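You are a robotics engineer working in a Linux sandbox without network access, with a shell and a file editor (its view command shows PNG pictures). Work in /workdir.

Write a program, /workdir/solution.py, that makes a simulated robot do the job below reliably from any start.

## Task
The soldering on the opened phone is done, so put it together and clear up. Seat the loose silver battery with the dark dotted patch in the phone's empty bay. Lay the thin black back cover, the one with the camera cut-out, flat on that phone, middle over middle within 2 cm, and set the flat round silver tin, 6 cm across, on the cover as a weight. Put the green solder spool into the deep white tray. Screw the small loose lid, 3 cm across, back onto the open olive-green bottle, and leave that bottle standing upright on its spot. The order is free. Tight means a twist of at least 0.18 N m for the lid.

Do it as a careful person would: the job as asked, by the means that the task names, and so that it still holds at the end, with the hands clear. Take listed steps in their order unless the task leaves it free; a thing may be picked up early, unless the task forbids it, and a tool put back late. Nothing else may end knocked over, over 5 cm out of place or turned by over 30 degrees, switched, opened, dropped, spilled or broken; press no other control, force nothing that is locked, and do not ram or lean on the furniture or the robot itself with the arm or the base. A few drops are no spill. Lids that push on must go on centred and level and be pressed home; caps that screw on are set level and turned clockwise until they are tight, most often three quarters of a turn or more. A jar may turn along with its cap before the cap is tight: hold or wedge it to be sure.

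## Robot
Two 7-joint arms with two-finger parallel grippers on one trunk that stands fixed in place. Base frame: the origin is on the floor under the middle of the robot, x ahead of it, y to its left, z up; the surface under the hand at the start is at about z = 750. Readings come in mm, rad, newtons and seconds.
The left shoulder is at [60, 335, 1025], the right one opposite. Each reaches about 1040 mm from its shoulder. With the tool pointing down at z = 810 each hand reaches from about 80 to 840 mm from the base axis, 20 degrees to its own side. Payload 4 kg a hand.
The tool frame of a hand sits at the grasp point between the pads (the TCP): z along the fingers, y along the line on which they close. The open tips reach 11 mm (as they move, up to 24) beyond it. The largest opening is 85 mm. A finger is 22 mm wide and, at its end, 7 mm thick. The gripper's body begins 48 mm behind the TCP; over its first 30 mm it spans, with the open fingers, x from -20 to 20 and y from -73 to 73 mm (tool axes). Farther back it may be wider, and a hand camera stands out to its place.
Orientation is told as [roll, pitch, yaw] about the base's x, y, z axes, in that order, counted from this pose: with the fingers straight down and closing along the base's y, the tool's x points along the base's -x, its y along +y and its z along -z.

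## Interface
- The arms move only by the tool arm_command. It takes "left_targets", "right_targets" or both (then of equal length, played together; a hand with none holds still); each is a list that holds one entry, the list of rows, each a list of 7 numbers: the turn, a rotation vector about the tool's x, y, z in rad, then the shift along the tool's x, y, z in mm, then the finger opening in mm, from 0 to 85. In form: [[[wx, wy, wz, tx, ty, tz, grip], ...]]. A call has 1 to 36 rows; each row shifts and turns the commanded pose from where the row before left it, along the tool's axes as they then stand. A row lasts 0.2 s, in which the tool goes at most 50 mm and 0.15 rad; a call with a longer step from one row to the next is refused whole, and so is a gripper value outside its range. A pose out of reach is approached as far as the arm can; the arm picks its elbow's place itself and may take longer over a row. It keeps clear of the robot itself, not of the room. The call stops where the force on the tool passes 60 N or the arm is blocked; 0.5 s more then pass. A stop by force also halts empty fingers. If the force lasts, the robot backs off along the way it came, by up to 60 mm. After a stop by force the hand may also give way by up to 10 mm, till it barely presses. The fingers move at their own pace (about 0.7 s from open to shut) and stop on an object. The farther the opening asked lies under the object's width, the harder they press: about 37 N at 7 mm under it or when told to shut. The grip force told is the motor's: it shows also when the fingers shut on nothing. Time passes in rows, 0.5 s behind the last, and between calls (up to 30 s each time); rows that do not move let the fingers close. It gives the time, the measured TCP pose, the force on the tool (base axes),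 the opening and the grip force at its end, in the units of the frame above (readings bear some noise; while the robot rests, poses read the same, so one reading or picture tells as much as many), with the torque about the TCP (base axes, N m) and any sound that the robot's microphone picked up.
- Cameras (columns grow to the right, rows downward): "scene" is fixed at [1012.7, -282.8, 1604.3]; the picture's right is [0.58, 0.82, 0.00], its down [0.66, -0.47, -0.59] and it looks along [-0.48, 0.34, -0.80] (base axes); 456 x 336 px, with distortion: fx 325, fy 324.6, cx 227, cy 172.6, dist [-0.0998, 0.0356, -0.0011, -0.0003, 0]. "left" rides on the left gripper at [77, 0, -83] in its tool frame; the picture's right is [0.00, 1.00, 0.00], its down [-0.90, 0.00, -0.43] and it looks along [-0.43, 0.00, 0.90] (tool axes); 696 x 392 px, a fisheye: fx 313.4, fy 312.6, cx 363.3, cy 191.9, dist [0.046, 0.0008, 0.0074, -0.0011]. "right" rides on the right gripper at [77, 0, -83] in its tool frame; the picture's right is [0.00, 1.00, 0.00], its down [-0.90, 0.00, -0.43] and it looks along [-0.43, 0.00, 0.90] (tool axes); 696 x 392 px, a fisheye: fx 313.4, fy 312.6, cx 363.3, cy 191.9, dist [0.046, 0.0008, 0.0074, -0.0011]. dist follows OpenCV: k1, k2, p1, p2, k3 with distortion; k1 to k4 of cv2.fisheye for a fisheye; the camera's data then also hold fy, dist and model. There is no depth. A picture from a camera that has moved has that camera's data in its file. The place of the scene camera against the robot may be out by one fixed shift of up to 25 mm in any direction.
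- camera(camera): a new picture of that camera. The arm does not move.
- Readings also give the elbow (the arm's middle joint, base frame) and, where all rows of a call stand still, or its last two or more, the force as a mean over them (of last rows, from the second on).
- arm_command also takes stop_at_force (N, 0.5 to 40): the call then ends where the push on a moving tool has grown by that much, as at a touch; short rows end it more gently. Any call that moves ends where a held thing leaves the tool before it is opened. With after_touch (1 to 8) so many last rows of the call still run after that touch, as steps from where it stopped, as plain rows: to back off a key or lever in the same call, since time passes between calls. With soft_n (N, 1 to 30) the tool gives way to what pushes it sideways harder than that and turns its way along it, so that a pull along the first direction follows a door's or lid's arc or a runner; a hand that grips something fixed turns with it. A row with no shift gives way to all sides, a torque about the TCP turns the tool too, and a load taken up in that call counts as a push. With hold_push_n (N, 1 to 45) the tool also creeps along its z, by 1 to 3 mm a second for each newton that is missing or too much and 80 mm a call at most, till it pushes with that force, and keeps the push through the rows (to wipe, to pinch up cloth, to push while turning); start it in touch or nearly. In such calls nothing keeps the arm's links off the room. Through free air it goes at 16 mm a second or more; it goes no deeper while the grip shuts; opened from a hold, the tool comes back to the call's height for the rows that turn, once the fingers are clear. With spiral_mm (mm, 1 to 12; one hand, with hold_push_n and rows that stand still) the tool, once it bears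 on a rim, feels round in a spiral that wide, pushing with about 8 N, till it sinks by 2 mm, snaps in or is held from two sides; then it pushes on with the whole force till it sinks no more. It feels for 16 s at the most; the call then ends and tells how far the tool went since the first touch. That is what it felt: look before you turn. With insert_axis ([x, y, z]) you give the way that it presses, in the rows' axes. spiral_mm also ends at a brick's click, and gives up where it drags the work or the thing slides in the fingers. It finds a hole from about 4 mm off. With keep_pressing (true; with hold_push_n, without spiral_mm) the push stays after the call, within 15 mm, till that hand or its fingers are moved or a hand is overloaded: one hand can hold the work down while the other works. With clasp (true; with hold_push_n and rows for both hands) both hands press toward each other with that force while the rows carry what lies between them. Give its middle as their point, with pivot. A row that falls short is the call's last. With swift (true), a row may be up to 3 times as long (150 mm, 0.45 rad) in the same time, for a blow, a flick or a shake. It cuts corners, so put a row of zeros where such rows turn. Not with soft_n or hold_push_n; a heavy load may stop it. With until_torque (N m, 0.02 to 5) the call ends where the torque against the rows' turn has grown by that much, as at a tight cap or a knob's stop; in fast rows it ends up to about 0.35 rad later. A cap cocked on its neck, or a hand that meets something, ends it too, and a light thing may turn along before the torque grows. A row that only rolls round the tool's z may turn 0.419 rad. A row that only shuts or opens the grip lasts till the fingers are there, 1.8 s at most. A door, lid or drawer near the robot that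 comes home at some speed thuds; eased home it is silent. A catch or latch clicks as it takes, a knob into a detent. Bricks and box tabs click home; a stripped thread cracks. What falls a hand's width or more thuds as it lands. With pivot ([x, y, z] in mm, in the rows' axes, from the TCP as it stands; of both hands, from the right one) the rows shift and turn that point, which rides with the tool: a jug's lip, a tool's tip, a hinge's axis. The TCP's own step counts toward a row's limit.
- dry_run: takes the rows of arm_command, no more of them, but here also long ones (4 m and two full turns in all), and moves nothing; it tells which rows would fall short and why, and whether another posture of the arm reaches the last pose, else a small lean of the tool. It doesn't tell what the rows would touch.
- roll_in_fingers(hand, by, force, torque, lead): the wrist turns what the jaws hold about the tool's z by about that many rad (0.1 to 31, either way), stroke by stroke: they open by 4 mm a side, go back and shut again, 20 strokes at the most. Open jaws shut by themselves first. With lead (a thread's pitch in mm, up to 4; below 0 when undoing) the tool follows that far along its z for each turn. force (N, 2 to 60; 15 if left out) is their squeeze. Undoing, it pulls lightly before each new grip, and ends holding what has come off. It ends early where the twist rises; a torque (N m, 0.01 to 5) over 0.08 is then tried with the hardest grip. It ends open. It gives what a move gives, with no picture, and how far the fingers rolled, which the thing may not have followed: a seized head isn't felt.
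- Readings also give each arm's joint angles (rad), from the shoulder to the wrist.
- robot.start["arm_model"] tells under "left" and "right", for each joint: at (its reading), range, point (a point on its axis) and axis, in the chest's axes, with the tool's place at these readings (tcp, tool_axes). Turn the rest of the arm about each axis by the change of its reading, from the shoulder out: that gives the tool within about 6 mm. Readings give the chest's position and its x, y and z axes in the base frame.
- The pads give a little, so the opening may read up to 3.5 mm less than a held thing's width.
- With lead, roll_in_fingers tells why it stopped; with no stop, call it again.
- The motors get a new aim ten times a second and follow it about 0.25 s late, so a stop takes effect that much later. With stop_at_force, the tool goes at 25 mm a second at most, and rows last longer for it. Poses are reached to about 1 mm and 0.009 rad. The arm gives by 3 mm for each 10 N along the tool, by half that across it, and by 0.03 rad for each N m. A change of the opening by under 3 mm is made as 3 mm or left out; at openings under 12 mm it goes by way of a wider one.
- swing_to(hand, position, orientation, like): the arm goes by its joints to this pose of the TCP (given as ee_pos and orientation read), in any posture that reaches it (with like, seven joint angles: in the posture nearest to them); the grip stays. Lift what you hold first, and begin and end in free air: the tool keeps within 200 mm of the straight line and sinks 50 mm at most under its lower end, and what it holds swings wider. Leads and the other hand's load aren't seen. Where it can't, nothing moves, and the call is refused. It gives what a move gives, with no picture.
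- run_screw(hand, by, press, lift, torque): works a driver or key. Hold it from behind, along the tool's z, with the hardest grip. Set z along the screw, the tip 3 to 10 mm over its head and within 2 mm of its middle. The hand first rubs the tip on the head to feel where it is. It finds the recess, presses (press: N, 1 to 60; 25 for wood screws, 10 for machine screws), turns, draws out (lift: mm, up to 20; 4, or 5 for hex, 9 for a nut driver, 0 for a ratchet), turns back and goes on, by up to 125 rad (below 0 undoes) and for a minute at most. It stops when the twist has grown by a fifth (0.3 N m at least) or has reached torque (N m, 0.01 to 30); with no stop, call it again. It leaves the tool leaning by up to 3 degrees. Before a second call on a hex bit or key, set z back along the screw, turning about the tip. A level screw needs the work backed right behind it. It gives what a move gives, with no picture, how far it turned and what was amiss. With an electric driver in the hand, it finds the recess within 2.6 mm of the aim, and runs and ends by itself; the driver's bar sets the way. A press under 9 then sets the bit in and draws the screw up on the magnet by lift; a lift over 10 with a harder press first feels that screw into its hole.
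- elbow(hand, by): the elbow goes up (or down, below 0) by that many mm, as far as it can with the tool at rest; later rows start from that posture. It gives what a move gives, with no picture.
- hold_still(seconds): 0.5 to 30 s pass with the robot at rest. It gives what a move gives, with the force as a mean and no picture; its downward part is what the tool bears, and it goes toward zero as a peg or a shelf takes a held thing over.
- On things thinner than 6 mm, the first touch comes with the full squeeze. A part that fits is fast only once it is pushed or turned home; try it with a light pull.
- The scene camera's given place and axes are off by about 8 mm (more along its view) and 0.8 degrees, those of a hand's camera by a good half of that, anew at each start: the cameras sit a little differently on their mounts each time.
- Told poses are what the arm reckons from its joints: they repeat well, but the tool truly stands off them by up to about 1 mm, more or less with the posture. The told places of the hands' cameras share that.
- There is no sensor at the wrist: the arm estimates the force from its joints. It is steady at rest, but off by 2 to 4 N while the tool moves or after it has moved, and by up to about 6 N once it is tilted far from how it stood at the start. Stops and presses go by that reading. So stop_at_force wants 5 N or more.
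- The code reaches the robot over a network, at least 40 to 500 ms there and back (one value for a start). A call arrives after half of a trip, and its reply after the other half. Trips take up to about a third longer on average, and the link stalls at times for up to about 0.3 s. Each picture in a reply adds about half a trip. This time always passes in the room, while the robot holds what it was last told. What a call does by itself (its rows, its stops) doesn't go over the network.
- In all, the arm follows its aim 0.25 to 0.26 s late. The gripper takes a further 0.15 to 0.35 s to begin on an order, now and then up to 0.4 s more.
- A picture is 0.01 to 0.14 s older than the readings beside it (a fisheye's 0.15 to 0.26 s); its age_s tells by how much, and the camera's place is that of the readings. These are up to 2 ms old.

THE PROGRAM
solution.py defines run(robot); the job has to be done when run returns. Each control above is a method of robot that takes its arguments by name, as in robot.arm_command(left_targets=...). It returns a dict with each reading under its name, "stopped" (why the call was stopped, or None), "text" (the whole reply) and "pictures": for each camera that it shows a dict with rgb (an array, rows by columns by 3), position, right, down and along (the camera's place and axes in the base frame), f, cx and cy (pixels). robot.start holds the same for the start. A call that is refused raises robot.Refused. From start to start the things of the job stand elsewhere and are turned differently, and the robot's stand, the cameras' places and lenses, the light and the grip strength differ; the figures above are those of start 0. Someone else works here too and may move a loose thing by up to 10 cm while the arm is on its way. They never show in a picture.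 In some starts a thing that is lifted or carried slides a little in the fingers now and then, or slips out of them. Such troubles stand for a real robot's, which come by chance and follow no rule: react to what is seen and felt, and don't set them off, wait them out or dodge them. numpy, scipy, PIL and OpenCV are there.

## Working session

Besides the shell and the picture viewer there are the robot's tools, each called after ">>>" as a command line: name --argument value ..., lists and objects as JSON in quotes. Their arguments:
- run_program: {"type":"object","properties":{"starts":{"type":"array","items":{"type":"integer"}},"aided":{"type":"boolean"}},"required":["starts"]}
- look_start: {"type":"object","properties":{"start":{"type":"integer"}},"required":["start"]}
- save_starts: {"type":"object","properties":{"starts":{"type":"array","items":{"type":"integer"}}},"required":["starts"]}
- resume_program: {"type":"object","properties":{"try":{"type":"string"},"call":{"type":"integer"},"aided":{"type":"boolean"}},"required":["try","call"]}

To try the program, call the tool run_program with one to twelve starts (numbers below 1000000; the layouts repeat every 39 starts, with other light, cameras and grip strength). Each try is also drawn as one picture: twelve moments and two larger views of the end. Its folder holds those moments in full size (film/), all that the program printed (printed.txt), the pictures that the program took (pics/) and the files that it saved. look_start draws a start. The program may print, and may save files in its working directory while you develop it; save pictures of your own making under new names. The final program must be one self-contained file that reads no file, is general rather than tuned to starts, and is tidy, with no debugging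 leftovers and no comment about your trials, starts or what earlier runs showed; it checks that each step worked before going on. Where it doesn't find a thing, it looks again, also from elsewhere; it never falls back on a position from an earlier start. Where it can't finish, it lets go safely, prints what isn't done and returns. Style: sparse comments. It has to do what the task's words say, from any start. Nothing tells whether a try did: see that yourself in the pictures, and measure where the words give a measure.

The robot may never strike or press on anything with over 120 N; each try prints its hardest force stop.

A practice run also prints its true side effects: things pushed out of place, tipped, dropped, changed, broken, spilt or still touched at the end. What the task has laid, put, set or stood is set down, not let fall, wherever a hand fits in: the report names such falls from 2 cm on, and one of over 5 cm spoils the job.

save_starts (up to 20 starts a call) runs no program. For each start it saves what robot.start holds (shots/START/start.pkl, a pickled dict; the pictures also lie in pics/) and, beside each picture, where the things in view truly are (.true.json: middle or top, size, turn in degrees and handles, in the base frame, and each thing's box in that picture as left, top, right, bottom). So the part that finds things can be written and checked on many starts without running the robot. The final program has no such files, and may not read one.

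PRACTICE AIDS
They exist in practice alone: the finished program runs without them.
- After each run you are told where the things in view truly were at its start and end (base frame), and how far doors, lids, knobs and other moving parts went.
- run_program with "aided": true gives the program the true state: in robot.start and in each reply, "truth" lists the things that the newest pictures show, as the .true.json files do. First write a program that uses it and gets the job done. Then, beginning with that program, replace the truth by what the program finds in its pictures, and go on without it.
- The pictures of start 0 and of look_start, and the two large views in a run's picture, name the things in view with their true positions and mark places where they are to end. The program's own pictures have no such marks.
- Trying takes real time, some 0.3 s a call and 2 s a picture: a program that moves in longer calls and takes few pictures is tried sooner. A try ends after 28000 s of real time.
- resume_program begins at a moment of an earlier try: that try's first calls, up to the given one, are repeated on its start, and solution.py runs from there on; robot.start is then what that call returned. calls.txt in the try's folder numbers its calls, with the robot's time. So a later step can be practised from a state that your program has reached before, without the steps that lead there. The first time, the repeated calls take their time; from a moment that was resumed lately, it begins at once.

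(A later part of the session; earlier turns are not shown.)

View /workdir/v/s0_right.png

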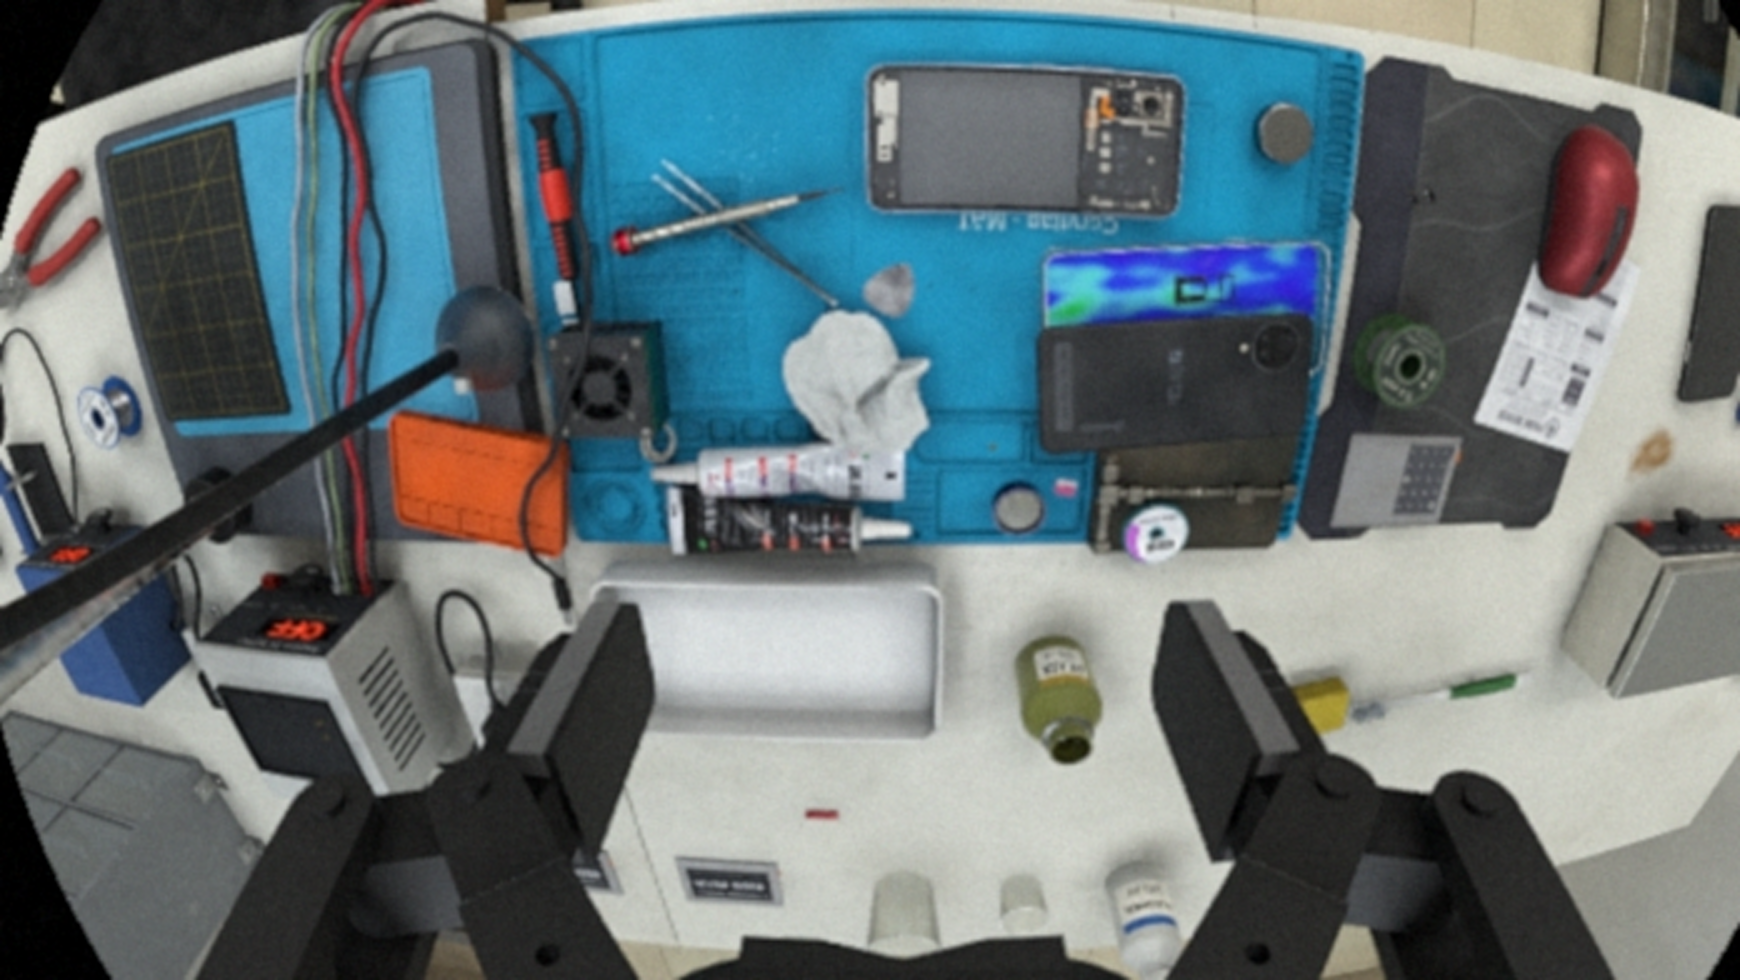

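```bash
cd /workdir; cat > tab.py <<'E'
import json,pickle,collections
names=collections.Counter()
T={}
for s in range(39):
    t={}
    for c in ['scene','left','right']:
        for th in json.load(open(f'shots/{s}/pics/000_{c}.true.json'))['things']:
            t.setdefault(th['name'],th)
    T[s]=t
    names.update(t.keys())
print(names)
for n in names:
    print('==',n)
    if names[n]<39 or n in('phone battery','phone battery bay','back cover','opened phone','alcohol pad tin','solder spool','white tray','flux bottle','gooseneck lamp','silicone repair mat','lamp head'):
      for s in range(39):
        if n in T[s]:
            th=T[s][n]
            print(s,th.get('centre',th.get('top')),th.get('size'),th.get('yaw'),th.get('tilt'),th.get('foot_top_z'))
E
python3 tab.py > tab.txt; head -c 28000 tab.txt
```

```text
Counter({'phone battery': 39, 'phone battery bay': 39, 'back cover': 39, 'opened phone': 39, 'alcohol pad tin': 39, 'solder spool': 39, 'white tray': 39, 'flux bottle': 39, 'lamp head': 38, 'gooseneck lamp': 33, 'secondary mouse button': 26, 'primary mouse button': 25, 'precision screwdriver': 23, 'computer mouse': 19, 'mouse pad': 17, 'tweezers': 16, 'tweezers leg': 13, 'crumpled tissue': 12, 'fan rotor': 12, 'mouse wheel': 12, 'job sheet': 12, 'opening pick': 10, 'small cooling fan': 8, 'silicone repair mat': 7, 'lid': 7, 'lamp switch': 6, 'cap of the white glue tube': 4, 'white glue tube': 3, 'screwdriver swivel cap': 3, 'cap of the black glue tube': 2, 'connector bracket': 2, 'black glue tube': 1, 'sim card holder': 1})
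== phone battery
0 [564.0, 221.0, 754.0] [89.0, 65.0, 4.0] -90.0 0 [752.0, 756.0]
1 [539.0, 216.0, 754.0] [89.0, 65.0, 4.0] -82.0 0 [752.0, 756.0]
2 [547.0, 253.0, 754.0] [89.0, 65.0, 4.0] 176.0 0 [752.0, 756.0]
3 [600.0, 230.0, 754.0] [89.0, 65.0, 4.0] -90.0 0 [752.0, 756.0]
4 [600.0, 280.0, 754.0] [89.0, 65.0, 4.0] -90.0 0 [752.0, 756.0]
5 [548.0, 194.0, 754.0] [89.0, 65.0, 4.0] 0.0 0 [752.0, 756.0]
6 [599.0, 254.0, 754.0] [89.0, 65.0, 4.0] -175.0 0 [752.0, 756.0]
7 [559.0, 267.0, 754.0] [89.0, 65.0, 4.0] 144.0 0 [752.0, 756.0]
8 [600.0, 230.0, 754.0] [89.0, 65.0, 4.0] -90.0 0 [752.0, 756.0]
9 [600.0, 180.0, 754.0] [89.0, 65.0, 4.0] -90.0 0 [752.0, 756.0]
10 [550.0, 280.0, 754.0] [89.0, 65.0, 4.0] -90.0 0 [752.0, 756.0]
11 [608.0, 219.0, 754.0] [89.0, 65.0, 4.0] -16.0 0 [752.0, 756.0]
12 [600.0, 230.0, 754.0] [89.0, 65.0, 4.0] -90.0 0 [752.0, 756.0]
13 [550.0, 230.0, 754.0] [89.0, 65.0, 4.0] -90.0 0 [752.0, 756.0]
14 [600.0, 230.0, 754.0] [89.0, 65.0, 4.0] -90.0 0 [752.0, 756.0]
15 [600.0, 230.0, 754.0] [89.0, 65.0, 4.0] -90.0 0 [752.0, 756.0]
16 [613.0, 217.0, 754.0] [89.0, 65.0, 4.0] -116.0 0 [752.0, 756.0]
17 [600.0, 230.0, 754.0] [89.0, 65.0, 4.0] -90.0 0 [752.0, 756.0]
18 [600.0, 230.0, 754.0] [89.0, 65.0, 4.0] -90.0 0 [752.0, 756.0]
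19 [600.0, 230.0, 754.0] [89.0, 65.0, 4.0] -90.0 0 [752.0, 756.0]
20 [600.0, 230.0, 754.0] [89.0, 65.0, 4.0] -90.0 0 [752.0, 756.0]
21 [660.0, 226.0, 754.0] [89.0, 65.0, 4.0] -86.0 0 [752.0, 756.0]
22 [575.0, 205.0, 754.0] [89.0, 65.0, 4.0] 90.0 0 [752.0, 756.0]
23 [565.0, 251.0, 754.0] [89.0, 65.0, 4.0] -6.0 0 [752.0, 756.0]
24 [662.0, 212.0, 754.0] [89.0, 65.0, 4.0] -122.0 0 [752.0, 756.0]
25 [650.0, 230.0, 754.0] [89.0, 65.0, 4.0] -90.0 0 [752.0, 756.0]
26 [600.0, 280.0, 754.0] [89.0, 65.0, 4.0] -90.0 0 [752.0, 756.0]
27 [633.0, 170.0, 754.0] [89.0, 65.0, 4.0] -14.0 0 [752.0, 756.0]
28 [600.0, 218.0, 754.0] [89.0, 65.0, 4.0] 93.0 0 [752.0, 756.0]
29 [550.0, 180.0, 754.0] [89.0, 65.0, 4.0] -90.0 0 [752.0, 756.0]
30 [624.0, 252.0, 754.0] [89.0, 65.0, 4.0] 88.0 0 [752.0, 756.0]
31 [572.0, 162.0, 754.0] [89.0, 65.0, 4.0] 99.0 0 [752.0, 756.0]
32 [600.0, 230.0, 754.0] [89.0, 65.0, 4.0] -90.0 0 [752.0, 756.0]
33 [600.0, 180.0, 754.0] [89.0, 65.0, 4.0] -90.0 0 [752.0, 756.0]
34 [545.0, 208.0, 754.0] [89.0, 65.0, 4.0] 106.0 0 [752.0, 756.0]
35 [600.0, 280.0, 754.0] [89.0, 65.0, 4.0] -90.0 0 [752.0, 756.0]
36 [616.0, 221.0, 754.0] [89.0, 65.0, 4.0] -71.0 0 [752.0, 756.0]
37 [571.0, 260.0, 754.0] [89.0, 65.0, 4.0] 16.0 0 [752.0, 756.0]
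38 [549.0, 214.0, 754.0] [89.0, 65.0, 4.0] 109.0 0 [752.0, 756.0]
== phone battery bay
0 [374.0, -55.0, 755.0] [90.0, 67.0] -90.0 None None
1 [374.0, -55.0, 755.0] [90.0, 67.0] -90.0 None None
2 [374.0, -5.0, 755.0] [90.0, 67.0] -90.0 None None
3 [424.0, -55.0, 755.0] [90.0, 67.0] -90.0 None None
4 [424.0, -5.0, 755.0] [90.0, 67.0] -90.0 None None
5 [374.0, -55.0, 755.0] [90.0, 67.0] -90.0 None None
6 [392.0, 48.0, 756.0] [90.0, 67.0] 85.0 None None
7 [424.0, -5.0, 755.0] [90.0, 67.0] -90.0 None None
8 [424.0, -55.0, 755.0] [90.0, 67.0] -90.0 None None
9 [424.0, -105.0, 755.0] [90.0, 67.0] -90.0 None None
10 [374.0, -5.0, 755.0] [90.0, 67.0] -90.0 None None
11 [424.0, -55.0, 755.0] [90.0, 67.0] -90.0 None None
12 [424.0, -55.0, 755.0] [90.0, 67.0] -90.0 None None
13 [374.0, -55.0, 755.0] [90.0, 67.0] -90.0 None None
14 [424.0, -55.0, 755.0] [90.0, 67.0] -90.0 None None
15 [424.0, -55.0, 755.0] [90.0, 67.0] -90.0 None None
16 [424.0, -55.0, 755.0] [90.0, 67.0] -90.0 None None
17 [424.0, -55.0, 755.0] [90.0, 67.0] -90.0 None None
18 [424.0, -55.0, 755.0] [90.0, 67.0] -90.0 None None
19 [424.0, -55.0, 755.0] [90.0, 67.0] -90.0 None None
20 [424.0, -55.0, 755.0] [90.0, 67.0] -90.0 None None
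21 [474.0, -55.0, 755.0] [90.0, 67.0] -90.0 None None
22 [374.0, -55.0, 755.0] [90.0, 67.0] -90.0 None None
23 [374.0, -5.0, 755.0] [90.0, 67.0] -90.0 None None
24 [474.0, -55.0, 755.0] [90.0, 67.0] -90.0 None None
25 [474.0, -55.0, 755.0] [90.0, 67.0] -90.0 None None
26 [424.0, -5.0, 755.0] [90.0, 67.0] -90.0 None None
27 [474.0, -105.0, 755.0] [90.0, 67.0] -90.0 None None
28 [424.0, -55.0, 755.0] [90.0, 67.0] -90.0 None None
29 [374.0, -105.0, 755.0] [90.0, 67.0] -90.0 None None
30 [424.0, -5.0, 755.0] [90.0, 67.0] -90.0 None None
31 [374.0, -105.0, 755.0] [90.0, 67.0] -90.0 None None
32 [424.0, -55.0, 755.0] [90.0, 67.0] -90.0 None None
33 [424.0, -105.0, 755.0] [90.0, 67.0] -90.0 None None
34 [424.0, -55.0, 755.0] [90.0, 67.0] -90.0 None None
35 [424.0, -5.0, 755.0] [90.0, 67.0] -90.0 None None
36 [424.0, -55.0, 755.0] [90.0, 67.0] -90.0 None None
37 [424.0, -5.0, 755.0] [90.0, 67.0] -90.0 None None
38 [424.0, -55.0, 755.0] [90.0, 67.0] -90.0 None None
== back cover
0 [500.0, 53.0, 765.0] [161.0, 74.0, 4.0] -85.0 0 [763.0, 767.0]
1 [500.0, 53.0, 765.0] [161.0, 74.0, 4.0] -85.0 0 [763.0, 767.0]
2 [500.0, 103.0, 765.0] [161.0, 74.0, 4.0] -85.0 0 [763.0, 767.0]
3 [550.0, 53.0, 765.0] [161.0, 74.0, 4.0] -85.0 0 [763.0, 767.0]
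4 [550.0, 103.0, 765.0] [161.0, 74.0, 4.0] -85.0 0 [763.0, 767.0]
5 [500.0, 53.0, 765.0] [161.0, 74.0, 4.0] -85.0 0 [763.0, 767.0]
6 [550.0, 103.0, 765.0] [161.0, 74.0, 4.0] -85.0 0 [763.0, 767.0]
7 [550.0, 103.0, 765.0] [161.0, 74.0, 4.0] -85.0 0 [763.0, 767.0]
8 [550.0, 53.0, 765.0] [161.0, 74.0, 4.0] -85.0 0 [763.0, 767.0]
9 [550.0, 3.0, 765.0] [161.0, 74.0, 4.0] -85.0 0 [763.0, 767.0]
10 [500.0, 104.0, 765.0] [161.0, 74.0, 4.0] -85.0 0 [763.0, 767.0]
11 [550.0, 53.0, 765.0] [161.0, 74.0, 4.0] -85.0 0 [763.0, 767.0]
12 [550.0, 53.0, 765.0] [161.0, 74.0, 4.0] -85.0 0 [763.0, 767.0]
13 [500.0, 54.0, 765.0] [161.0, 74.0, 4.0] -85.0 0 [763.0, 767.0]
14 [550.0, 53.0, 765.0] [161.0, 74.0, 4.0] -85.0 0 [763.0, 767.0]
15 [550.0, 53.0, 765.0] [161.0, 74.0, 4.0] -85.0 0 [763.0, 767.0]
16 [550.0, 54.0, 765.0] [161.0, 74.0, 4.0] -85.0 0 [763.0, 767.0]
17 [550.0, 53.0, 765.0] [161.0, 74.0, 4.0] -85.0 0 [763.0, 767.0]
18 [550.0, 53.0, 765.0] [161.0, 74.0, 4.0] -85.0 0 [763.0, 767.0]
19 [550.0, 54.0, 765.0] [161.0, 74.0, 4.0] -85.0 0 [763.0, 767.0]
20 [550.0, 54.0, 765.0] [161.0, 74.0, 4.0] -85.0 0 [763.0, 767.0]
21 [600.0, 53.0, 765.0] [161.0, 74.0, 4.0] -85.0 0 [763.0, 767.0]
22 [500.0, 53.0, 765.0] [161.0, 74.0, 4.0] -85.0 0 [763.0, 767.0]
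23 [500.0, 103.0, 765.0] [161.0, 74.0, 4.0] -85.0 0 [763.0, 767.0]
24 [600.0, 53.0, 765.0] [161.0, 74.0, 4.0] -85.0 0 [763.0, 767.0]
25 [600.0, 53.0, 765.0] [161.0, 74.0, 4.0] -85.0 0 [763.0, 767.0]
26 [550.0, 103.0, 765.0] [161.0, 74.0, 4.0] -85.0 0 [763.0, 767.0]
27 [600.0, 4.0, 765.0] [161.0, 74.0, 4.0] -85.0 0 [763.0, 767.0]
28 [550.0, 53.0, 765.0] [161.0, 74.0, 4.0] -85.0 0 [763.0, 767.0]
29 [500.0, 3.0, 765.0] [161.0, 74.0, 4.0] -85.0 0 [763.0, 767.0]
30 [550.0, 103.0, 765.0] [161.0, 74.0, 4.0] -85.0 0 [763.0, 767.0]
31 [500.0, 4.0, 765.0] [161.0, 74.0, 4.0] -85.0 0 [763.0, 767.0]
32 [550.0, 53.0, 765.0] [161.0, 74.0, 4.0] -85.0 0 [763.0, 767.0]
33 [550.0, 4.0, 765.0] [161.0, 74.0, 4.0] -85.0 0 [763.0, 767.0]
34 [550.0, 53.0, 765.0] [161.0, 74.0, 4.0] -85.0 0 [763.0, 767.0]
35 [550.0, 103.0, 765.0] [161.0, 74.0, 4.0] -85.0 0 [763.0, 767.0]
36 [550.0, 54.0, 765.0] [161.0, 74.0, 4.0] -85.0 0 [763.0, 767.0]
37 [550.0, 103.0, 765.0] [161.0, 74.0, 4.0] -85.0 0 [763.0, 767.0]
38 [550.0, 54.0, 765.0] [161.0, 74.0, 4.0] -85.0 0 [763.0, 767.0]
== opened phone
0 [374.0, -37.0, 756.0] [161.0, 74.0, 7.0] -90.0 0 [752.0, 760.0]
1 [374.0, -37.0, 756.0] [161.0, 74.0, 7.0] -90.0 0 [752.0, 760.0]
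2 [374.0, 13.0, 756.0] [161.0, 74.0, 7.0] -90.0 0 [752.0, 760.0]
3 [424.0, -37.0, 756.0] [161.0, 74.0, 7.0] -90.0 0 [752.0, 760.0]
4 [424.0, 13.0, 756.0] [161.0, 74.0, 7.0] -90.0 0 [752.0, 760.0]
5 [374.0, -37.0, 756.0] [161.0, 74.0, 7.0] -90.0 0 [752.0, 760.0]
6 [390.0, 30.0, 757.0] [161.0, 74.0, 7.0] 85.0 1 [752.0, 762.0]
7 [424.0, 13.0, 756.0] [161.0, 74.0, 7.0] -90.0 0 [752.0, 760.0]
8 [424.0, -37.0, 756.0] [161.0, 74.0, 7.0] -90.0 0 [752.0, 760.0]
9 [424.0, -87.0, 756.0] [161.0, 74.0, 7.0] -90.0 0 [752.0, 760.0]
10 [374.0, 14.0, 756.0] [161.0, 74.0, 7.0] -90.0 0 [752.0, 760.0]
11 [424.0, -37.0, 756.0] [161.0, 74.0, 7.0] -90.0 0 [752.0, 760.0]
12 [424.0, -37.0, 756.0] [161.0, 74.0, 7.0] -90.0 0 [752.0, 760.0]
13 [374.0, -36.0, 756.0] [161.0, 74.0, 7.0] -90.0 0 [752.0, 760.0]
14 [424.0, -37.0, 756.0] [161.0, 74.0, 7.0] -90.0 0 [752.0, 760.0]
15 [424.0, -37.0, 756.0] [161.0, 74.0, 7.0] -90.0 0 [752.0, 760.0]
16 [424.0, -36.0, 756.0] [161.0, 74.0, 7.0] -90.0 0 [752.0, 760.0]
17 [424.0, -37.0, 756.0] [161.0, 74.0, 7.0] -90.0 0 [752.0, 760.0]
18 [424.0, -37.0, 756.0] [161.0, 74.0, 7.0] -90.0 0 [752.0, 760.0]
19 [424.0, -36.0, 756.0] [161.0, 74.0, 7.0] -90.0 0 [752.0, 760.0]
20 [424.0, -36.0, 756.0] [161.0, 74.0, 7.0] -90.0 0 [752.0, 760.0]
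21 [474.0, -37.0, 756.0] [161.0, 74.0, 7.0] -90.0 0 [752.0, 760.0]
22 [374.0, -37.0, 756.0] [161.0, 74.0, 7.0] -90.0 0 [752.0, 760.0]
23 [374.0, 13.0, 756.0] [161.0, 74.0, 7.0] -90.0 0 [752.0, 760.0]
24 [474.0, -37.0, 756.0] [161.0, 74.0, 7.0] -90.0 0 [752.0, 760.0]
25 [474.0, -37.0, 756.0] [161.0, 74.0, 7.0] -90.0 0 [752.0, 760.0]
26 [424.0, 13.0, 756.0] [161.0, 74.0, 7.0] -90.0 0 [752.0, 760.0]
27 [474.0, -86.0, 756.0] [161.0, 74.0, 7.0] -90.0 0 [752.0, 760.0]
28 [424.0, -37.0, 756.0] [161.0, 74.0, 7.0] -90.0 0 [752.0, 760.0]
29 [374.0, -87.0, 756.0] [161.0, 74.0, 7.0] -90.0 0 [752.0, 760.0]
30 [424.0, 13.0, 756.0] [161.0, 74.0, 7.0] -90.0 0 [752.0, 760.0]
31 [374.0, -86.0, 756.0] [161.0, 74.0, 7.0] -90.0 0 [752.0, 760.0]
32 [424.0, -37.0, 756.0] [161.0, 74.0, 7.0] -90.0 0 [752.0, 760.0]
33 [424.0, -86.0, 756.0] [161.0, 74.0, 7.0] -90.0 0 [752.0, 760.0]
34 [424.0, -37.0, 756.0] [161.0, 74.0, 7.0] -90.0 0 [752.0, 760.0]
35 [424.0, 13.0, 756.0] [161.0, 74.0, 7.0] -90.0 0 [752.0, 760.0]
36 [424.0, -36.0, 756.0] [161.0, 74.0, 7.0] -90.0 0 [752.0, 760.0]
37 [424.0, 13.0, 756.0] [161.0, 74.0, 7.0] -90.0 0 [752.0, 760.0]
38 [424.0, -36.0, 756.0] [161.0, 74.0, 7.0] -90.0 0 [752.0, 760.0]
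== alcohol pad tin
0 [870.0, 209.0, 757.0] [60.0, 60.0, 15.0] -20.0 0 [750.0, 765.0]
1 [649.0, 206.0, 757.0] [60.0, 60.0, 15.0] 101.0 0 [750.0, 765.0]
2 [687.0, 53.0, 757.0] [60.0, 60.0, 15.0] 158.0 0 [750.0, 765.0]
3 [807.0, 124.0, 757.0] [60.0, 60.0, 15.0] -71.0 0 [750.0, 765.0]
4 [930.0, 275.0, 757.0] [60.0, 60.0, 15.0] 63.0 0 [750.0, 765.0]
5 [832.0, 115.0, 757.0] [60.0, 60.0, 15.0] 82.0 0 [750.0, 765.0]
6 [893.0, 342.0, 757.0] [60.0, 60.0, 15.0] 2.0 0 [750.0, 765.0]
7 [820.0, 100.0, 757.0] [60.0, 60.0, 15.0] 86.0 0 [750.0, 765.0]
8 [808.0, 74.0, 757.0] [60.0, 60.0, 15.0] -130.0 0 [750.0, 765.0]
9 [840.0, -54.0, 757.0] [60.0, 60.0, 15.0] 91.0 0 [750.0, 765.0]
10 [881.0, 291.0, 757.0] [60.0, 60.0, 15.0] -120.0 0 [750.0, 765.0]
11 [702.0, 272.0, 757.0] [60.0, 60.0, 15.0] -91.0 0 [750.0, 765.0]
12 [874.0, 85.0, 757.0] [60.0, 60.0, 15.0] -158.0 0 [750.0, 765.0]
13 [775.0, 119.0, 757.0] [60.0, 60.0, 15.0] 70.0 0 [750.0, 765.0]
14 [934.0, 207.0, 757.0] [60.0, 60.0, 15.0] 83.0 0 [750.0, 765.0]
15 [718.0, 256.0, 757.0] [60.0, 60.0, 15.0] 72.0 0 [750.0, 765.0]
16 [788.0, -17.0, 757.0] [60.0, 60.0, 15.0] -129.0 0 [750.0, 765.0]
17 [832.0, 8.0, 757.0] [60.0, 60.0, 15.0] 75.0 0 [750.0, 765.0]
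18 [925.0, 255.0, 757.0] [60.0, 60.0, 15.0] 141.0 0 [750.0, 765.0]
19 [809.0, 68.0, 757.0] [60.0, 60.0, 15.0] -109.0 0 [750.0, 765.0]
20 [738.0, 239.0, 757.0] [60.0, 60.0, 15.0] 174.0 0 [750.0, 765.0]
21 [893.0, -59.0, 757.0] [60.0, 60.0, 15.0] -160.0 0 [750.0, 765.0]
22 [880.0, 188.0, 757.0] [60.0, 60.0, 15.0] -43.0 0 [750.0, 765.0]
23 [848.0, 361.0, 757.0] [60.0, 60.0, 15.0] 69.0 0 [750.0, 765.0]
24 [870.0, -9.0, 757.0] [60.0, 60.0, 15.0] 0.0 0 [750.0, 765.0]
25 [960.0, 291.0, 757.0] [60.0, 60.0, 15.0] -167.0 0 [750.0, 765.0]
26 [708.0, 339.0, 757.0] [60.0, 60.0, 15.0] 60.0 0 [750.0, 765.0]
27 [934.0, 200.0, 757.0] [60.0, 60.0, 15.0] 109.0 0 [750.0, 765.0]
28 [699.0, 284.0, 757.0] [60.0, 60.0, 15.0] 9.0 0 [750.0, 765.0]
29 [710.0, -72.0, 757.0] [60.0, 60.0, 15.0] -99.0 0 [750.0, 765.0]
30 [870.0, 278.0, 757.0] [60.0, 60.0, 15.0] -102.0 0 [750.0, 765.0]
31 [824.0, 31.0, 757.0] [60.0, 60.0, 15.0] 138.0 0 [750.0, 765.0]
32 [892.0, 199.0, 757.0] [60.0, 60.0, 15.0] -66.0 0 [750.0, 765.0]
33 [732.0, 127.0, 757.0] [60.0, 60.0, 15.0] 10.0 0 [750.0, 765.0]
34 [838.0, 85.0, 757.0] [60.0, 60.0, 15.0] 60.0 0 [750.0, 765.0]
35 [865.0, 346.0, 757.0] [60.0, 60.0, 15.0] -95.0 0 [750.0, 765.0]
36 [747.0, 10.0, 757.0] [60.0, 60.0, 15.0] -118.0 0 [750.0, 765.0]
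37 [782.0, 40.0, 757.0] [60.0, 60.0, 15.0] 87.0 0 [750.0, 765.0]
38 [737.0, 338.0, 757.0] [60.0, 60.0, 15.0] 96.0 0 [750.0, 765.0]
== solder spool
0 [480.0, 192.0, 765.0] [50.0, 50.0, 26.0] -114.0 0 [752.0, 778.0]
1 [431.0, 209.0, 765.0] [50.0, 50.0, 26.0] 4.0 0 [752.0, 778.0]
2 [447.0, 255.0, 765.0] [50.0, 50.0, 26.0] 75.0 0 [752.0, 778.0]
3 [489.0, 213.0, 765.0] [50.0, 50.0, 26.0] -89.0 0 [752.0, 778.0]
4 [390.0, 275.0, 765.0] [50.0, 50.0, 26.0] 128.0 0 [752.0, 778.0]
5 [439.0, 211.0, 765.0] [50.0, 50.0, 26.0] 180.0 0 [752.0, 778.0]
6 [489.0, 284.0, 765.0] [50.0, 50.0, 26.0] -93.0 0 [752.0, 778.0]
7 [384.0, 277.0, 765.0] [50.0, 50.0, 26.0] -14.0 0 [752.0, 778.0]
8 [506.0, 193.0, 765.0] [50.0, 50.0, 26.0] -106.0 0 [752.0, 778.0]
9 [515.0, 178.0, 765.0] [50.0, 50.0, 26.0] -117.0 0 [752.0, 778.0]
10 [432.0, 290.0, 765.0] [50.0, 50.0, 26.0] 78.0 0 [752.0, 778.0]
11 [448.0, 244.0, 765.0] [50.0, 50.0, 26.0] -86.0 0 [752.0, 778.0]
12 [505.0, 198.0, 765.0] [50.0, 50.0, 26.0] 24.0 0 [752.0, 778.0]
13 [335.0, 196.0, 765.0] [50.0, 50.0, 26.0] 2.0 0 [752.0, 778.0]
14 [522.0, 218.0, 765.0] [50.0, 50.0, 26.0] 7.0 0 [752.0, 778.0]
15 [504.0, 195.0, 765.0] [50.0, 50.0, 26.0] 88.0 0 [752.0, 778.0]
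16 [510.0, 191.0, 765.0] [50.0, 50.0, 26.0] 145.0 0 [752.0, 778.0]
17 [514.0, 210.0, 765.0] [50.0, 50.0, 26.0] 172.0 0 [752.0, 778.0]
18 [518.0, 218.0, 765.0] [50.0, 50.0, 26.0] -46.0 0 [752.0, 778.0]
19 [393.0, 237.0, 765.0] [50.0, 50.0, 26.0] 93.0 0 [752.0, 778.0]
20 [389.0, 239.0, 765.0] [50.0, 50.0, 26.0] 166.0 0 [752.0, 778.0]
21 [582.0, 247.0, 765.0] [50.0, 50.0, 26.0] -2.0 0 [752.0, 778.0]
22 [444.0, 202.0, 765.0] [50.0, 50.0, 26.0] 155.0 0 [752.0, 778.0]
23 [336.0, 277.0, 765.0] [50.0, 50.0, 26.0] 17.0 0 [752.0, 778.0]
24 [552.0, 222.0, 765.0] [50.0, 50.0, 26.0] 107.0 0 [752.0, 778.0]
25 [537.0, 208.0, 765.0] [50.0, 50.0, 26.0] 150.0 0 [752.0, 778.0]
26 [393.0, 268.0, 765.0] [50.0, 50.0, 26.0] 105.0 0 [752.0, 778.0]
27 [522.0, 155.0, 765.0] [50.0, 50.0, 26.0] 85.0 0 [752.0, 778.0]
28 [496.0, 245.0, 765.0] [50.0, 50.0, 26.0] -85.0 0 [752.0, 778.0]
29 [463.0, 143.0, 765.0] [50.0, 50.0, 26.0] 2.0 0 [752.0, 778.0]
30 [489.0, 289.0, 765.0] [50.0, 50.0, 26.0] -120.0 0 [752.0, 778.0]
31 [435.0, 179.0, 765.0] [50.0, 50.0, 26.0] 146.0 0 [752.0, 778.0]
32 [526.0, 205.0, 765.0] [50.0, 50.0, 26.0] -89.0 0 [752.0, 778.0]
33 [482.0, 151.0, 765.0] [50.0, 50.0, 26.0] -23.0 0 [752.0, 778.0]
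34 [391.0, 218.0, 765.0] [50.0, 50.0, 26.0] -156.0 0 [752.0, 778.0]
35 [521.0, 237.0, 765.0] [50.0, 50.0, 26.0] -97.0 0 [752.0, 778.0]
36 [493.0, 230.0, 765.0] [50.0, 50.0, 26.0] -110.0 0 [752.0, 778.0]
37 [475.0, 239.0, 765.0] [50.0, 50.0, 26.0] 74.0 0 [752.0, 778.0]
38 [419.0, 236.0, 765.0] [50.0, 50.0, 26.0] -1.0 0 [752.0, 778.0]
== white tray
0 [679.0, -183.0, 753.0] [200.0, 112.0] -90.0 None None
1 [679.0, -183.0, 753.0] [200.0, 112.0] -90.0 None None
2 [778.0, -167.0, 753.0] [200.0, 112.0] -88.0 None None
3 [771.0, -150.0, 753.0] [200.0, 112.0] -105.0 None None
4 [796.0, -39.0, 753.0] [200.0, 112.0] 90.0 None None
5 [728.0, -199.0, 753.0] [200.0, 112.0] 80.0 None None
6 [785.0, -75.0, 753.0] [200.0, 112.0] 67.0 None None
7 [729.0, -133.0, 753.0] [200.0, 112.0] -90.0 None None
8 [807.0, -208.0, 753.0] [200.0, 112.0] -80.0 None None
9 [729.0, -233.0, 753.0] [200.0, 112.0] -90.0 None None
10 [721.0, -146.0, 753.0] [200.0, 112.0] -98.0 None None
11 [769.0, -133.0, 753.0] [200.0, 112.0] 73.0 None None
12 [787.0, -112.0, 753.0] [200.0, 112.0] 73.0 None None
13 [679.0, -183.0, 753.0] [200.0, 112.0] -90.0 None None
14 [729.0, -183.0, 753.0] [200.0, 112.0] -90.0 None None
15 [814.0, -115.0, 753.0] [200.0, 112.0] 102.0 None None
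16 [729.0, -183.0, 753.0] [200.0, 112.0] -90.0 None None
17 [784.0, -178.0, 753.0] [200.0, 112.0] -108.0 None None
18 [729.0, -183.0, 753.0] [200.0, 112.0] -90.0 None None
19 [771.0, -142.0, 753.0] [200.0, 112.0] 103.0 None None
20 [729.0, -183.0, 753.0] [200.0, 112.0] -90.0 None None
21 [779.0, -183.0, 753.0] [200.0, 112.0] -90.0 None None
22 [760.0, -114.0, 753.0] [200.0, 112.0] -86.0 None None
23 [738.0, -87.0, 753.0] [200.0, 112.0] -64.0 None None
24 [815.0, -202.0, 753.0] [200.0, 112.0] -83.0 None None
25 [807.0, -164.0, 753.0] [200.0, 112.0] 80.0 None None
26 [729.0, -133.0, 753.0] [200.0, 112.0] -90.0 None None
27 [834.0, -180.0, 753.0] [200.0, 112.0] 177.0 None None
28 [729.0, -183.0, 753.0] [200.0, 112.0] -90.0 None None
29 [696.0, -236.0, 753.0] [200.0, 112.0] 85.0 None None
30 [763.0, -54.0, 753.0] [200.0, 112.0] -86.0 None None
31 [738.0, -219.0, 753.0] [200.0, 112.0] -98.0 None None
32 [729.0, -183.0, 753.0] [200.0, 112.0] -90.0 None None
33 [745.0, -193.0, 753.0] [200.0, 112.0] -92.0 None None
34 [791.0, -126.0, 753.0] [200.0, 112.0] 67.0 None None
35 [788.0, -65.0, 753.0] [200.0, 112.0] 70.0 None None
36 [729.0, -183.0, 753.0] [200.0, 112.0] -90.0 None None
37 [729.0, -133.0, 753.0] [200.0, 112.0] -90.0 None None
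38 [789.0, -58.0, 753.0] [200.0, 112.0] -176.0 None None
== flux bottle
0 [701.0, -1.0, 791.0] [52.0, 52.0, 83.0] -90.0 0 [750.0, 833.0]
1 [843.0, 47.0, 791.0] [52.0, 52.0, 83.0] -82.0 0 [750.0, 833.0]
2 [690.0, 227.0, 791.0] [52.0, 52.0, 83.0] -172.0 0 [750.0, 833.0]
3 [876.0, 247.0, 791.0] [52.0, 52.0, 83.0] -40.0 0 [750.0, 833.0]
4 [796.0, 153.0, 791.0] [52.0, 52.0, 83.0] 148.0 0 [750.0, 833.0]
5 [664.0, 198.0, 791.0] [52.0, 52.0, 83.0] 153.0 0 [750.0, 833.0]
6 [875.0, 223.0, 791.0] [52.0, 52.0, 83.0] 73.0 0 [750.0, 833.0]
7 [890.0, 176.0, 791.0] [52.0, 52.0, 83.0] -171.0 0 [750.0, 833.0]
8 [746.0, 178.0, 791.0] [52.0, 52.0, 83.0] 97.0 0 [750.0, 833.0]
9 [881.0, -132.0, 791.0] [52.0, 52.0, 83.0] 18.0 0 [750.0, 833.0]
10 [821.0, 37.0, 791.0] [52.0, 52.0, 83.0] 174.0 0 [750.0, 833.0]
11 [917.0, 42.0, 791.0] [52.0, 52.0, 83.0] 37.0 0 [750.0, 833.0]
12 [713.0, 142.0, 791.0] [52.0, 52.0, 83.0] -116.0 0 [750.0, 833.0]
13 [815.0, -63.0, 791.0] [52.0, 52.0, 83.0] 74.0 0 [750.0, 833.0]
14 [939.0, 33.0, 791.0] [52.0, 52.0, 83.0] 83.0 0 [750.0, 833.0]
15 [712.0, 151.0, 791.0] [52.0, 52.0, 83.0] 160.0 0 [750.0, 833.0]
16 [923.0, -51.0, 791.0] [52.0, 52.0, 83.0] -166.0 0 [750.0, 833.0]
17 [744.0, 72.0, 791.0] [52.0, 52.0, 83.0] 173.0 0 [750.0, 833.0]
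18 [855.0, -108.0, 791.0] [52.0, 52.0, 83.0] -43.0 0 [750.0, 833.0]
19 [709.0, 115.0, 791.0] [52.0, 52.0, 83.0] -176.0 0 [750.0, 833.0]
20 [767.0, 108.0, 791.0] [52.0, 52.0, 83.0] 139.0 0 [750.0, 833.0]
21 [959.0, 107.0, 791.0] [52.0, 52.0, 83.0] 71.0 0 [750.0, 833.0]
22 [660.0, 70.0, 791.0] [52.0, 52.0, 83.0] -90.0 0 [750.0, 833.0]
23 [854.0, 138.0, 791.0] [52.0, 52.0, 83.0] 12.0 0 [750.0, 833.0]
24 [807.0, 98.0, 791.0] [52.0, 52.0, 83.0] -90.0 0 [750.0, 833.0]
25 [762.0, 195.0, 791.0] [52.0, 52.0, 83.0] 51.0 0 [750.0, 833.0]
26 [745.0, 26.0, 791.0] [52.0, 52.0, 83.0] 60.0 0 [750.0, 833.0]
27 [831.0, -38.0, 791.0] [52.0, 52.0, 83.0] 8.0 0 [750.0, 833.0]
28 [768.0, 27.0, 791.0] [52.0, 52.0, 83.0] 152.0 0 [750.0, 833.0]
29 [800.0, -27.0, 791.0] [52.0, 52.0, 83.0] -53.0 0 [750.0, 833.0]
30 [733.0, 266.0, 791.0] [52.0, 52.0, 83.0] -58.0 0 [750.0, 833.0]
31 [688.0, 178.0, 791.0] [52.0, 52.0, 83.0] -121.0 0 [750.0, 833.0]
32 [776.0, 27.0, 791.0] [52.0, 52.0, 83.0] 30.0 0 [750.0, 833.0]
33 [716.0, 44.0, 791.0] [52.0, 52.0, 83.0] 4.0 0 [750.0, 833.0]
34 [709.0, 116.0, 791.0] [52.0, 52.0, 83.0] -99.0 0 [750.0, 833.0]
35 [712.0, 191.0, 791.0] [52.0, 52.0, 83.0] -104.0 0 [750.0, 833.0]
36 [932.0, 42.0, 791.0] [52.0, 52.0, 83.0] 3.0 0 [750.0, 833.0]
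37 [913.0, 22.0, 791.0] [52.0, 52.0, 83.0] -127.0 0 [750.0, 833.0]
38 [729.0, 163.0, 791.0] [52.0, 52.0, 83.0] -85.0 0 [750.0, 833.0]
== lamp head
0 [421.0, -280.0, 1115.0] None None None None
1 [421.0, -280.0, 1115.0] None None None None
2 [421.0, -230.0, 1115.0] None None None None
3 [471.0, -280.0, 1115.0] None None None None
4 [471.0, -230.0, 1115.0] None None None None
5 [421.0, -280.0, 1115.0] None None None None
6 [471.0, -230.0, 1115.0] None None None None
7 [471.0, -230.0, 1115.0] None None None None
8 [471.0, -280.0, 1115.0] None None None None
9 [471.0, -330.0, 1115.0] None None None None
10 [421.0, -230.0, 1115.0] None None None None
11 [471.0, -280.0, 1115.0] None None None None
12 [471.0, -280.0, 1115.0] None None None None
13 [421.0, -280.0, 1115.0] None None None None
14 [471.0, -280.0, 1115.0] None None None None
15 [471.0, -280.0, 1115.0] None None None None
16 [471.0, -280.0, 1115.0] None None None None
17 [471.0, -280.0, 1115.0] None None None None
18 [471.0, -280.0, 1115.0] None None None None
19 [471.0, -280.0, 1115.0] None None None None
20 [471.0, -280.0, 1115.0] None None None None
21 [521.0, -280.0, 1115.0] None None None None
22 [421.0, -280.0, 1115.0] None None None None
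23 [421.0, -230.0, 1115.0] None None None None
24 [521.0, -280.0, 1115.0] None None None None
25 [521.0, -280.0, 1115.0] None None None None
26 [471.0, -230.0, 1115.0] None None None None
27 [521.0, -330.0, 1115.0] None None None None
28 [471.0, -280.0, 1115.0] None None None None
30 [471.0, -230.0, 1115.0] None None None None
31 [421.0, -330.0, 1115.0] None None None None
32 [471.0, -280.0, 1115.0] None None None None
33 [471.0, -330.0, 1115.0] None None None None
34 [471.0, -280.0, 1115.0] None None None None
35 [471.0, -230.0, 1115.0] None None None None
36 [471.0, -280.0, 1115.0] None None None None
37 [471.0, -230.0, 1115.0] None None None None
38 [471.0, -280.0, 1115.0] None None None None
== crumpled tissue
0 [504.0, -122.0, 763.0] None None None None
1 [504.0, -122.0, 763.0] None None None None
3 [554.0, -122.0, 763.0] None None None None
5 [504.0, -122.0, 763.0] None None None None
9 [554.0, -172.0, 763.0] None None None None
10 [504.0, -72.0, 763.0] None None None None
11 [554.0, -122.0, 763.0] None None None None
13 [504.0, -122.0, 763.0] None None None None
22 [504.0, -122.0, 763.0] None None None None
26 [554.0, -72.0, 763.0] None None None None
28 [554.0, -122.0, 763.0] None None None None
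32 [554.0, -122.0, 763.0] None None None None
== opening pick
0 [451.0, -104.0, 753.0] [25.0, 30.0, 1.0] -123.0 0 [752.0, 753.0]
3 [501.0, -104.0, 753.0] [25.0, 30.0, 1.0] -123.0 0 [752.0, 753.0]
5 [451.0, -104.0, 753.0] [25.0, 30.0, 1.0] -123.0 0 [752.0, 753.0]
8 [501.0, -104.0, 753.0] [25.0, 30.0, 1.0] -123.0 0 [752.0, 753.0]
9 [501.0, -154.0, 753.0] [25.0, 30.0, 1.0] -123.0 0 [752.0, 753.0]
13 [451.0, -104.0, 753.0] [25.0, 30.0, 1.0] -123.0 0 [752.0, 753.0]
26 [501.0, -54.0, 753.0] [25.0, 30.0, 1.0] -123.0 0 [752.0, 753.0]
28 [501.0, -104.0, 753.0] [25.0, 30.0, 1.0] -123.0 0 [752.0, 753.0]
34 [501.0, -104.0, 753.0] [25.0, 30.0, 1.0] -123.0 0 [752.0, 753.0]
35 [501.0, -54.0, 753.0] [25.0, 30.0, 1.0] -123.0 0 [752.0, 753.0]
== gooseneck lamp
0 [461.0, -331.0, 947.0] [68.0, 74.0, 362.0] -90.0 0 [766.0, 1129.0]
1 [461.0, -331.0, 947.0] [68.0, 74.0, 362.0] -90.0 0 [766.0, 1129.0]
2 [461.0, -281.0, 947.0] [68.0, 74.0, 362.0] -90.0 0 [766.0, 1129.0]
3 [511.0, -331.0, 947.0] [68.0, 74.0, 362.0] -90.0 0 [766.0, 1129.0]
5 [461.0, -331.0, 947.0] [68.0, 74.0, 362.0] -90.0 0 [766.0, 1129.0]
7 [511.0, -281.0, 947.0] [68.0, 74.0, 362.0] -90.0 0 [766.0, 1129.0]
8 [511.0, -331.0, 947.0] [68.0, 74.0, 362.0] -90.0 0 [766.0, 1129.0]
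9 [511.0, -381.0, 947.0] [68.0, 74.0, 362.0] -90.0 0 [766.0, 1129.0]
10 [461.0, -280.0, 947.0] [68.0, 74.0, 362.0] -90.0 0 [766.0, 1129.0]
11 [511.0, -331.0, 947.0] [68.0, 74.0, 362.0] -90.0 0 [766.0, 1129.0]
12 [511.0, -331.0, 947.0] [68.0, 74.0, 362.0] -90.0 0 [766.0, 1129.0]
13 [461.0, -330.0, 947.0] [68.0, 74.0, 362.0] -90.0 0 [766.0, 1129.0]
15 [511.0, -331.0, 947.0] [68.0, 74.0, 362.0] -90.0 0 [766.0, 1129.0]
17 [511.0, -331.0, 947.0] [68.0, 74.0, 362.0] -90.0 0 [766.0, 1129.0]
18 [511.0, -331.0, 947.0] [68.0, 74.0, 362.0] -90.0 0 [766.0, 1129.0]
19 [511.0, -330.0, 947.0] [68.0, 74.0, 362.0] -90.0 0 [766.0, 1129.0]
20 [511.0, -330.0, 947.0] [68.0, 74.0, 362.0] -90.0 0 [766.0, 1129.0]
21 [561.0, -331.0, 947.0] [68.0, 74.0, 362.0] -90.0 0 [766.0, 1129.0]
22 [461.0, -331.0, 947.0] [68.0, 74.0, 362.0] -90.0 0 [766.0, 1129.0]
23 [461.0, -281.0, 947.0] [68.0, 74.0, 362.0] -90.0 0 [766.0, 1129.0]
24 [561.0, -331.0, 947.0] [68.0, 74.0, 362.0] -90.0 0 [766.0, 1129.0]
25 [561.0, -331.0, 947.0] [68.0, 74.0, 362.0] -90.0 0 [766.0, 1129.0]
26 [511.0, -281.0, 947.0] [68.0, 74.0, 362.0] -90.0 0 [766.0, 1129.0]
27 [561.0, -380.0, 947.0] [68.0, 74.0, 362.0] -90.0 0 [766.0, 1129.0]
28 [511.0, -331.0, 947.0] [68.0, 74.0, 362.0] -90.0 0 [766.0, 1129.0]
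29 [461.0, -381.0, 947.0] [68.0, 74.0, 362.0] -90.0 0 [766.0, 1129.0]
32 [511.0, -331.0, 947.0] [68.0, 74.0, 362.0] -90.0 0 [766.0, 1129.0]
33 [511.0, -380.0, 947.0] [68.0, 74.0, 362.0] -90.0 0 [766.0, 1129.0]
34 [511.0, -331.0, 947.0] [68.0, 74.0, 362.0] -90.0 0 [766.0, 1129.0]
35 [511.0, -281.0, 947.0] [68.0, 74.0, 362.0] -90.0 0 [766.0, 1129.0]
36 [511.0, -330.0, 947.0] [68.0, 74.0, 362.0] -90.0 0 [766.0, 1129.0]
37 [511.0, -281.0, 947.0] [68.0, 74.0, 362.0] -90.0 0 [766.0, 1129.0]
38 [511.0, -330.0, 947.0] [68.0, 74.0, 362.0] -90.0 0 [766.0, 1129.0]
== silicone repair mat
0 [457.0, -77.0, 753.0] [454.0, 298.0, 6.0] -90.0 0 [750.0, 756.0]
3 [507.0, -77.0, 753.0] [454.0, 298.0, 6.0] -90.0 0 [750.0, 756.0]
5 [457.0, -77.0, 753.0] [454.0, 298.0, 6.0] -90.0 0 [750.0, 756.0]
13 [457.0, -77.0, 753.0] [454.0, 298.0, 6.0] -90.0 0 [750.0, 756.0]
26 [507.0, -27.0, 753.0] [454.0, 298.0, 6.0] -90.0 0 [750.0, 756.0]
28 [507.0, -77.0, 753.0] [454.0, 298.0, 6.0] -90.0 0 [750.0, 756.0]
35 [507.0, -27.0, 753.0] [454.0, 298.0, 6.0] -90.0 0 [750.0, 756.0]
== tweezers
0 [420.0, -178.0, 755.0] [118.0, 5.0, 6.0] -130.0 0 [752.0, 758.0]
3 [470.0, -178.0, 755.0] [118.0, 5.0, 6.0] -130.0 0 [752.0, 758.0]
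9 [470.0, -228.0, 755.0] [118.0, 5.0, 6.0] -130.0 0 [752.0, 758.0]
10 [420.0, -127.0, 755.0] [118.0, 5.0, 6.0] -130.0 0 [752.0, 758.0]
11 [470.0, -178.0, 755.0] [118.0, 5.0, 6.0] -130.0 0 [752.0, 758.0]
13 [420.0, -177.0, 755.0] [118.0, 5.0, 6.0] -130.0 0 [752.0, 758.0]
15 [470.0, -178.0, 755.0] [118.0, 5.0, 6.0] -130.0 0 [752.0, 758.0]
19 [470.0, -177.0, 755.0] [118.0, 5.0, 6.0] -130.0 0 [752.0, 758.0]
25 [520.0, -178.0, 755.0] [118.0, 5.0, 6.0] -130.0 0 [752.0, 758.0]
27 [520.0, -227.0, 755.0] [118.0, 5.0, 6.0] -130.0 0 [752.0, 758.0]
28 [470.0, -178.0, 755.0] [118.0, 5.0, 6.0] -130.0 0 [752.0, 758.0]
30 [470.0, -128.0, 755.0] [118.0, 5.0, 6.0] -130.0 0 [752.0, 758.0]
32 [470.0, -178.0, 755.0] [118.0, 5.0, 6.0] -130.0 0 [752.0, 758.0]
33 [470.0, -227.0, 755.0] [118.0, 5.0, 6.0] -130.0 0 [752.0, 758.0]
34 [470.0, -178.0, 755.0] [118.0, 5.0, 6.0] -130.0 0 [752.0, 758.0]
35 [470.0, -128.0, 755.0] [118.0, 5.0, 6.0] -130.0 0 [752.0, 758.0]
== tweezers leg
0 [428.0, -175.0, 755.0] None None None None
9 [478.0, -225.0, 755.0] None None None None
10 [428.0, -125.0, 755.0] None None None None
11 [478.0, -175.0, 755.0] None None None None
13 [428.0, -175.0, 755.0] None None None None
15 [478.0, -175.0, 755.0] None None None None
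19 [478.0, -175.0, 755.0] None None None None
25 [528.0, -175.0, 755.0] None None None None
27 [528.0, -225.0, 755.0] None N
```

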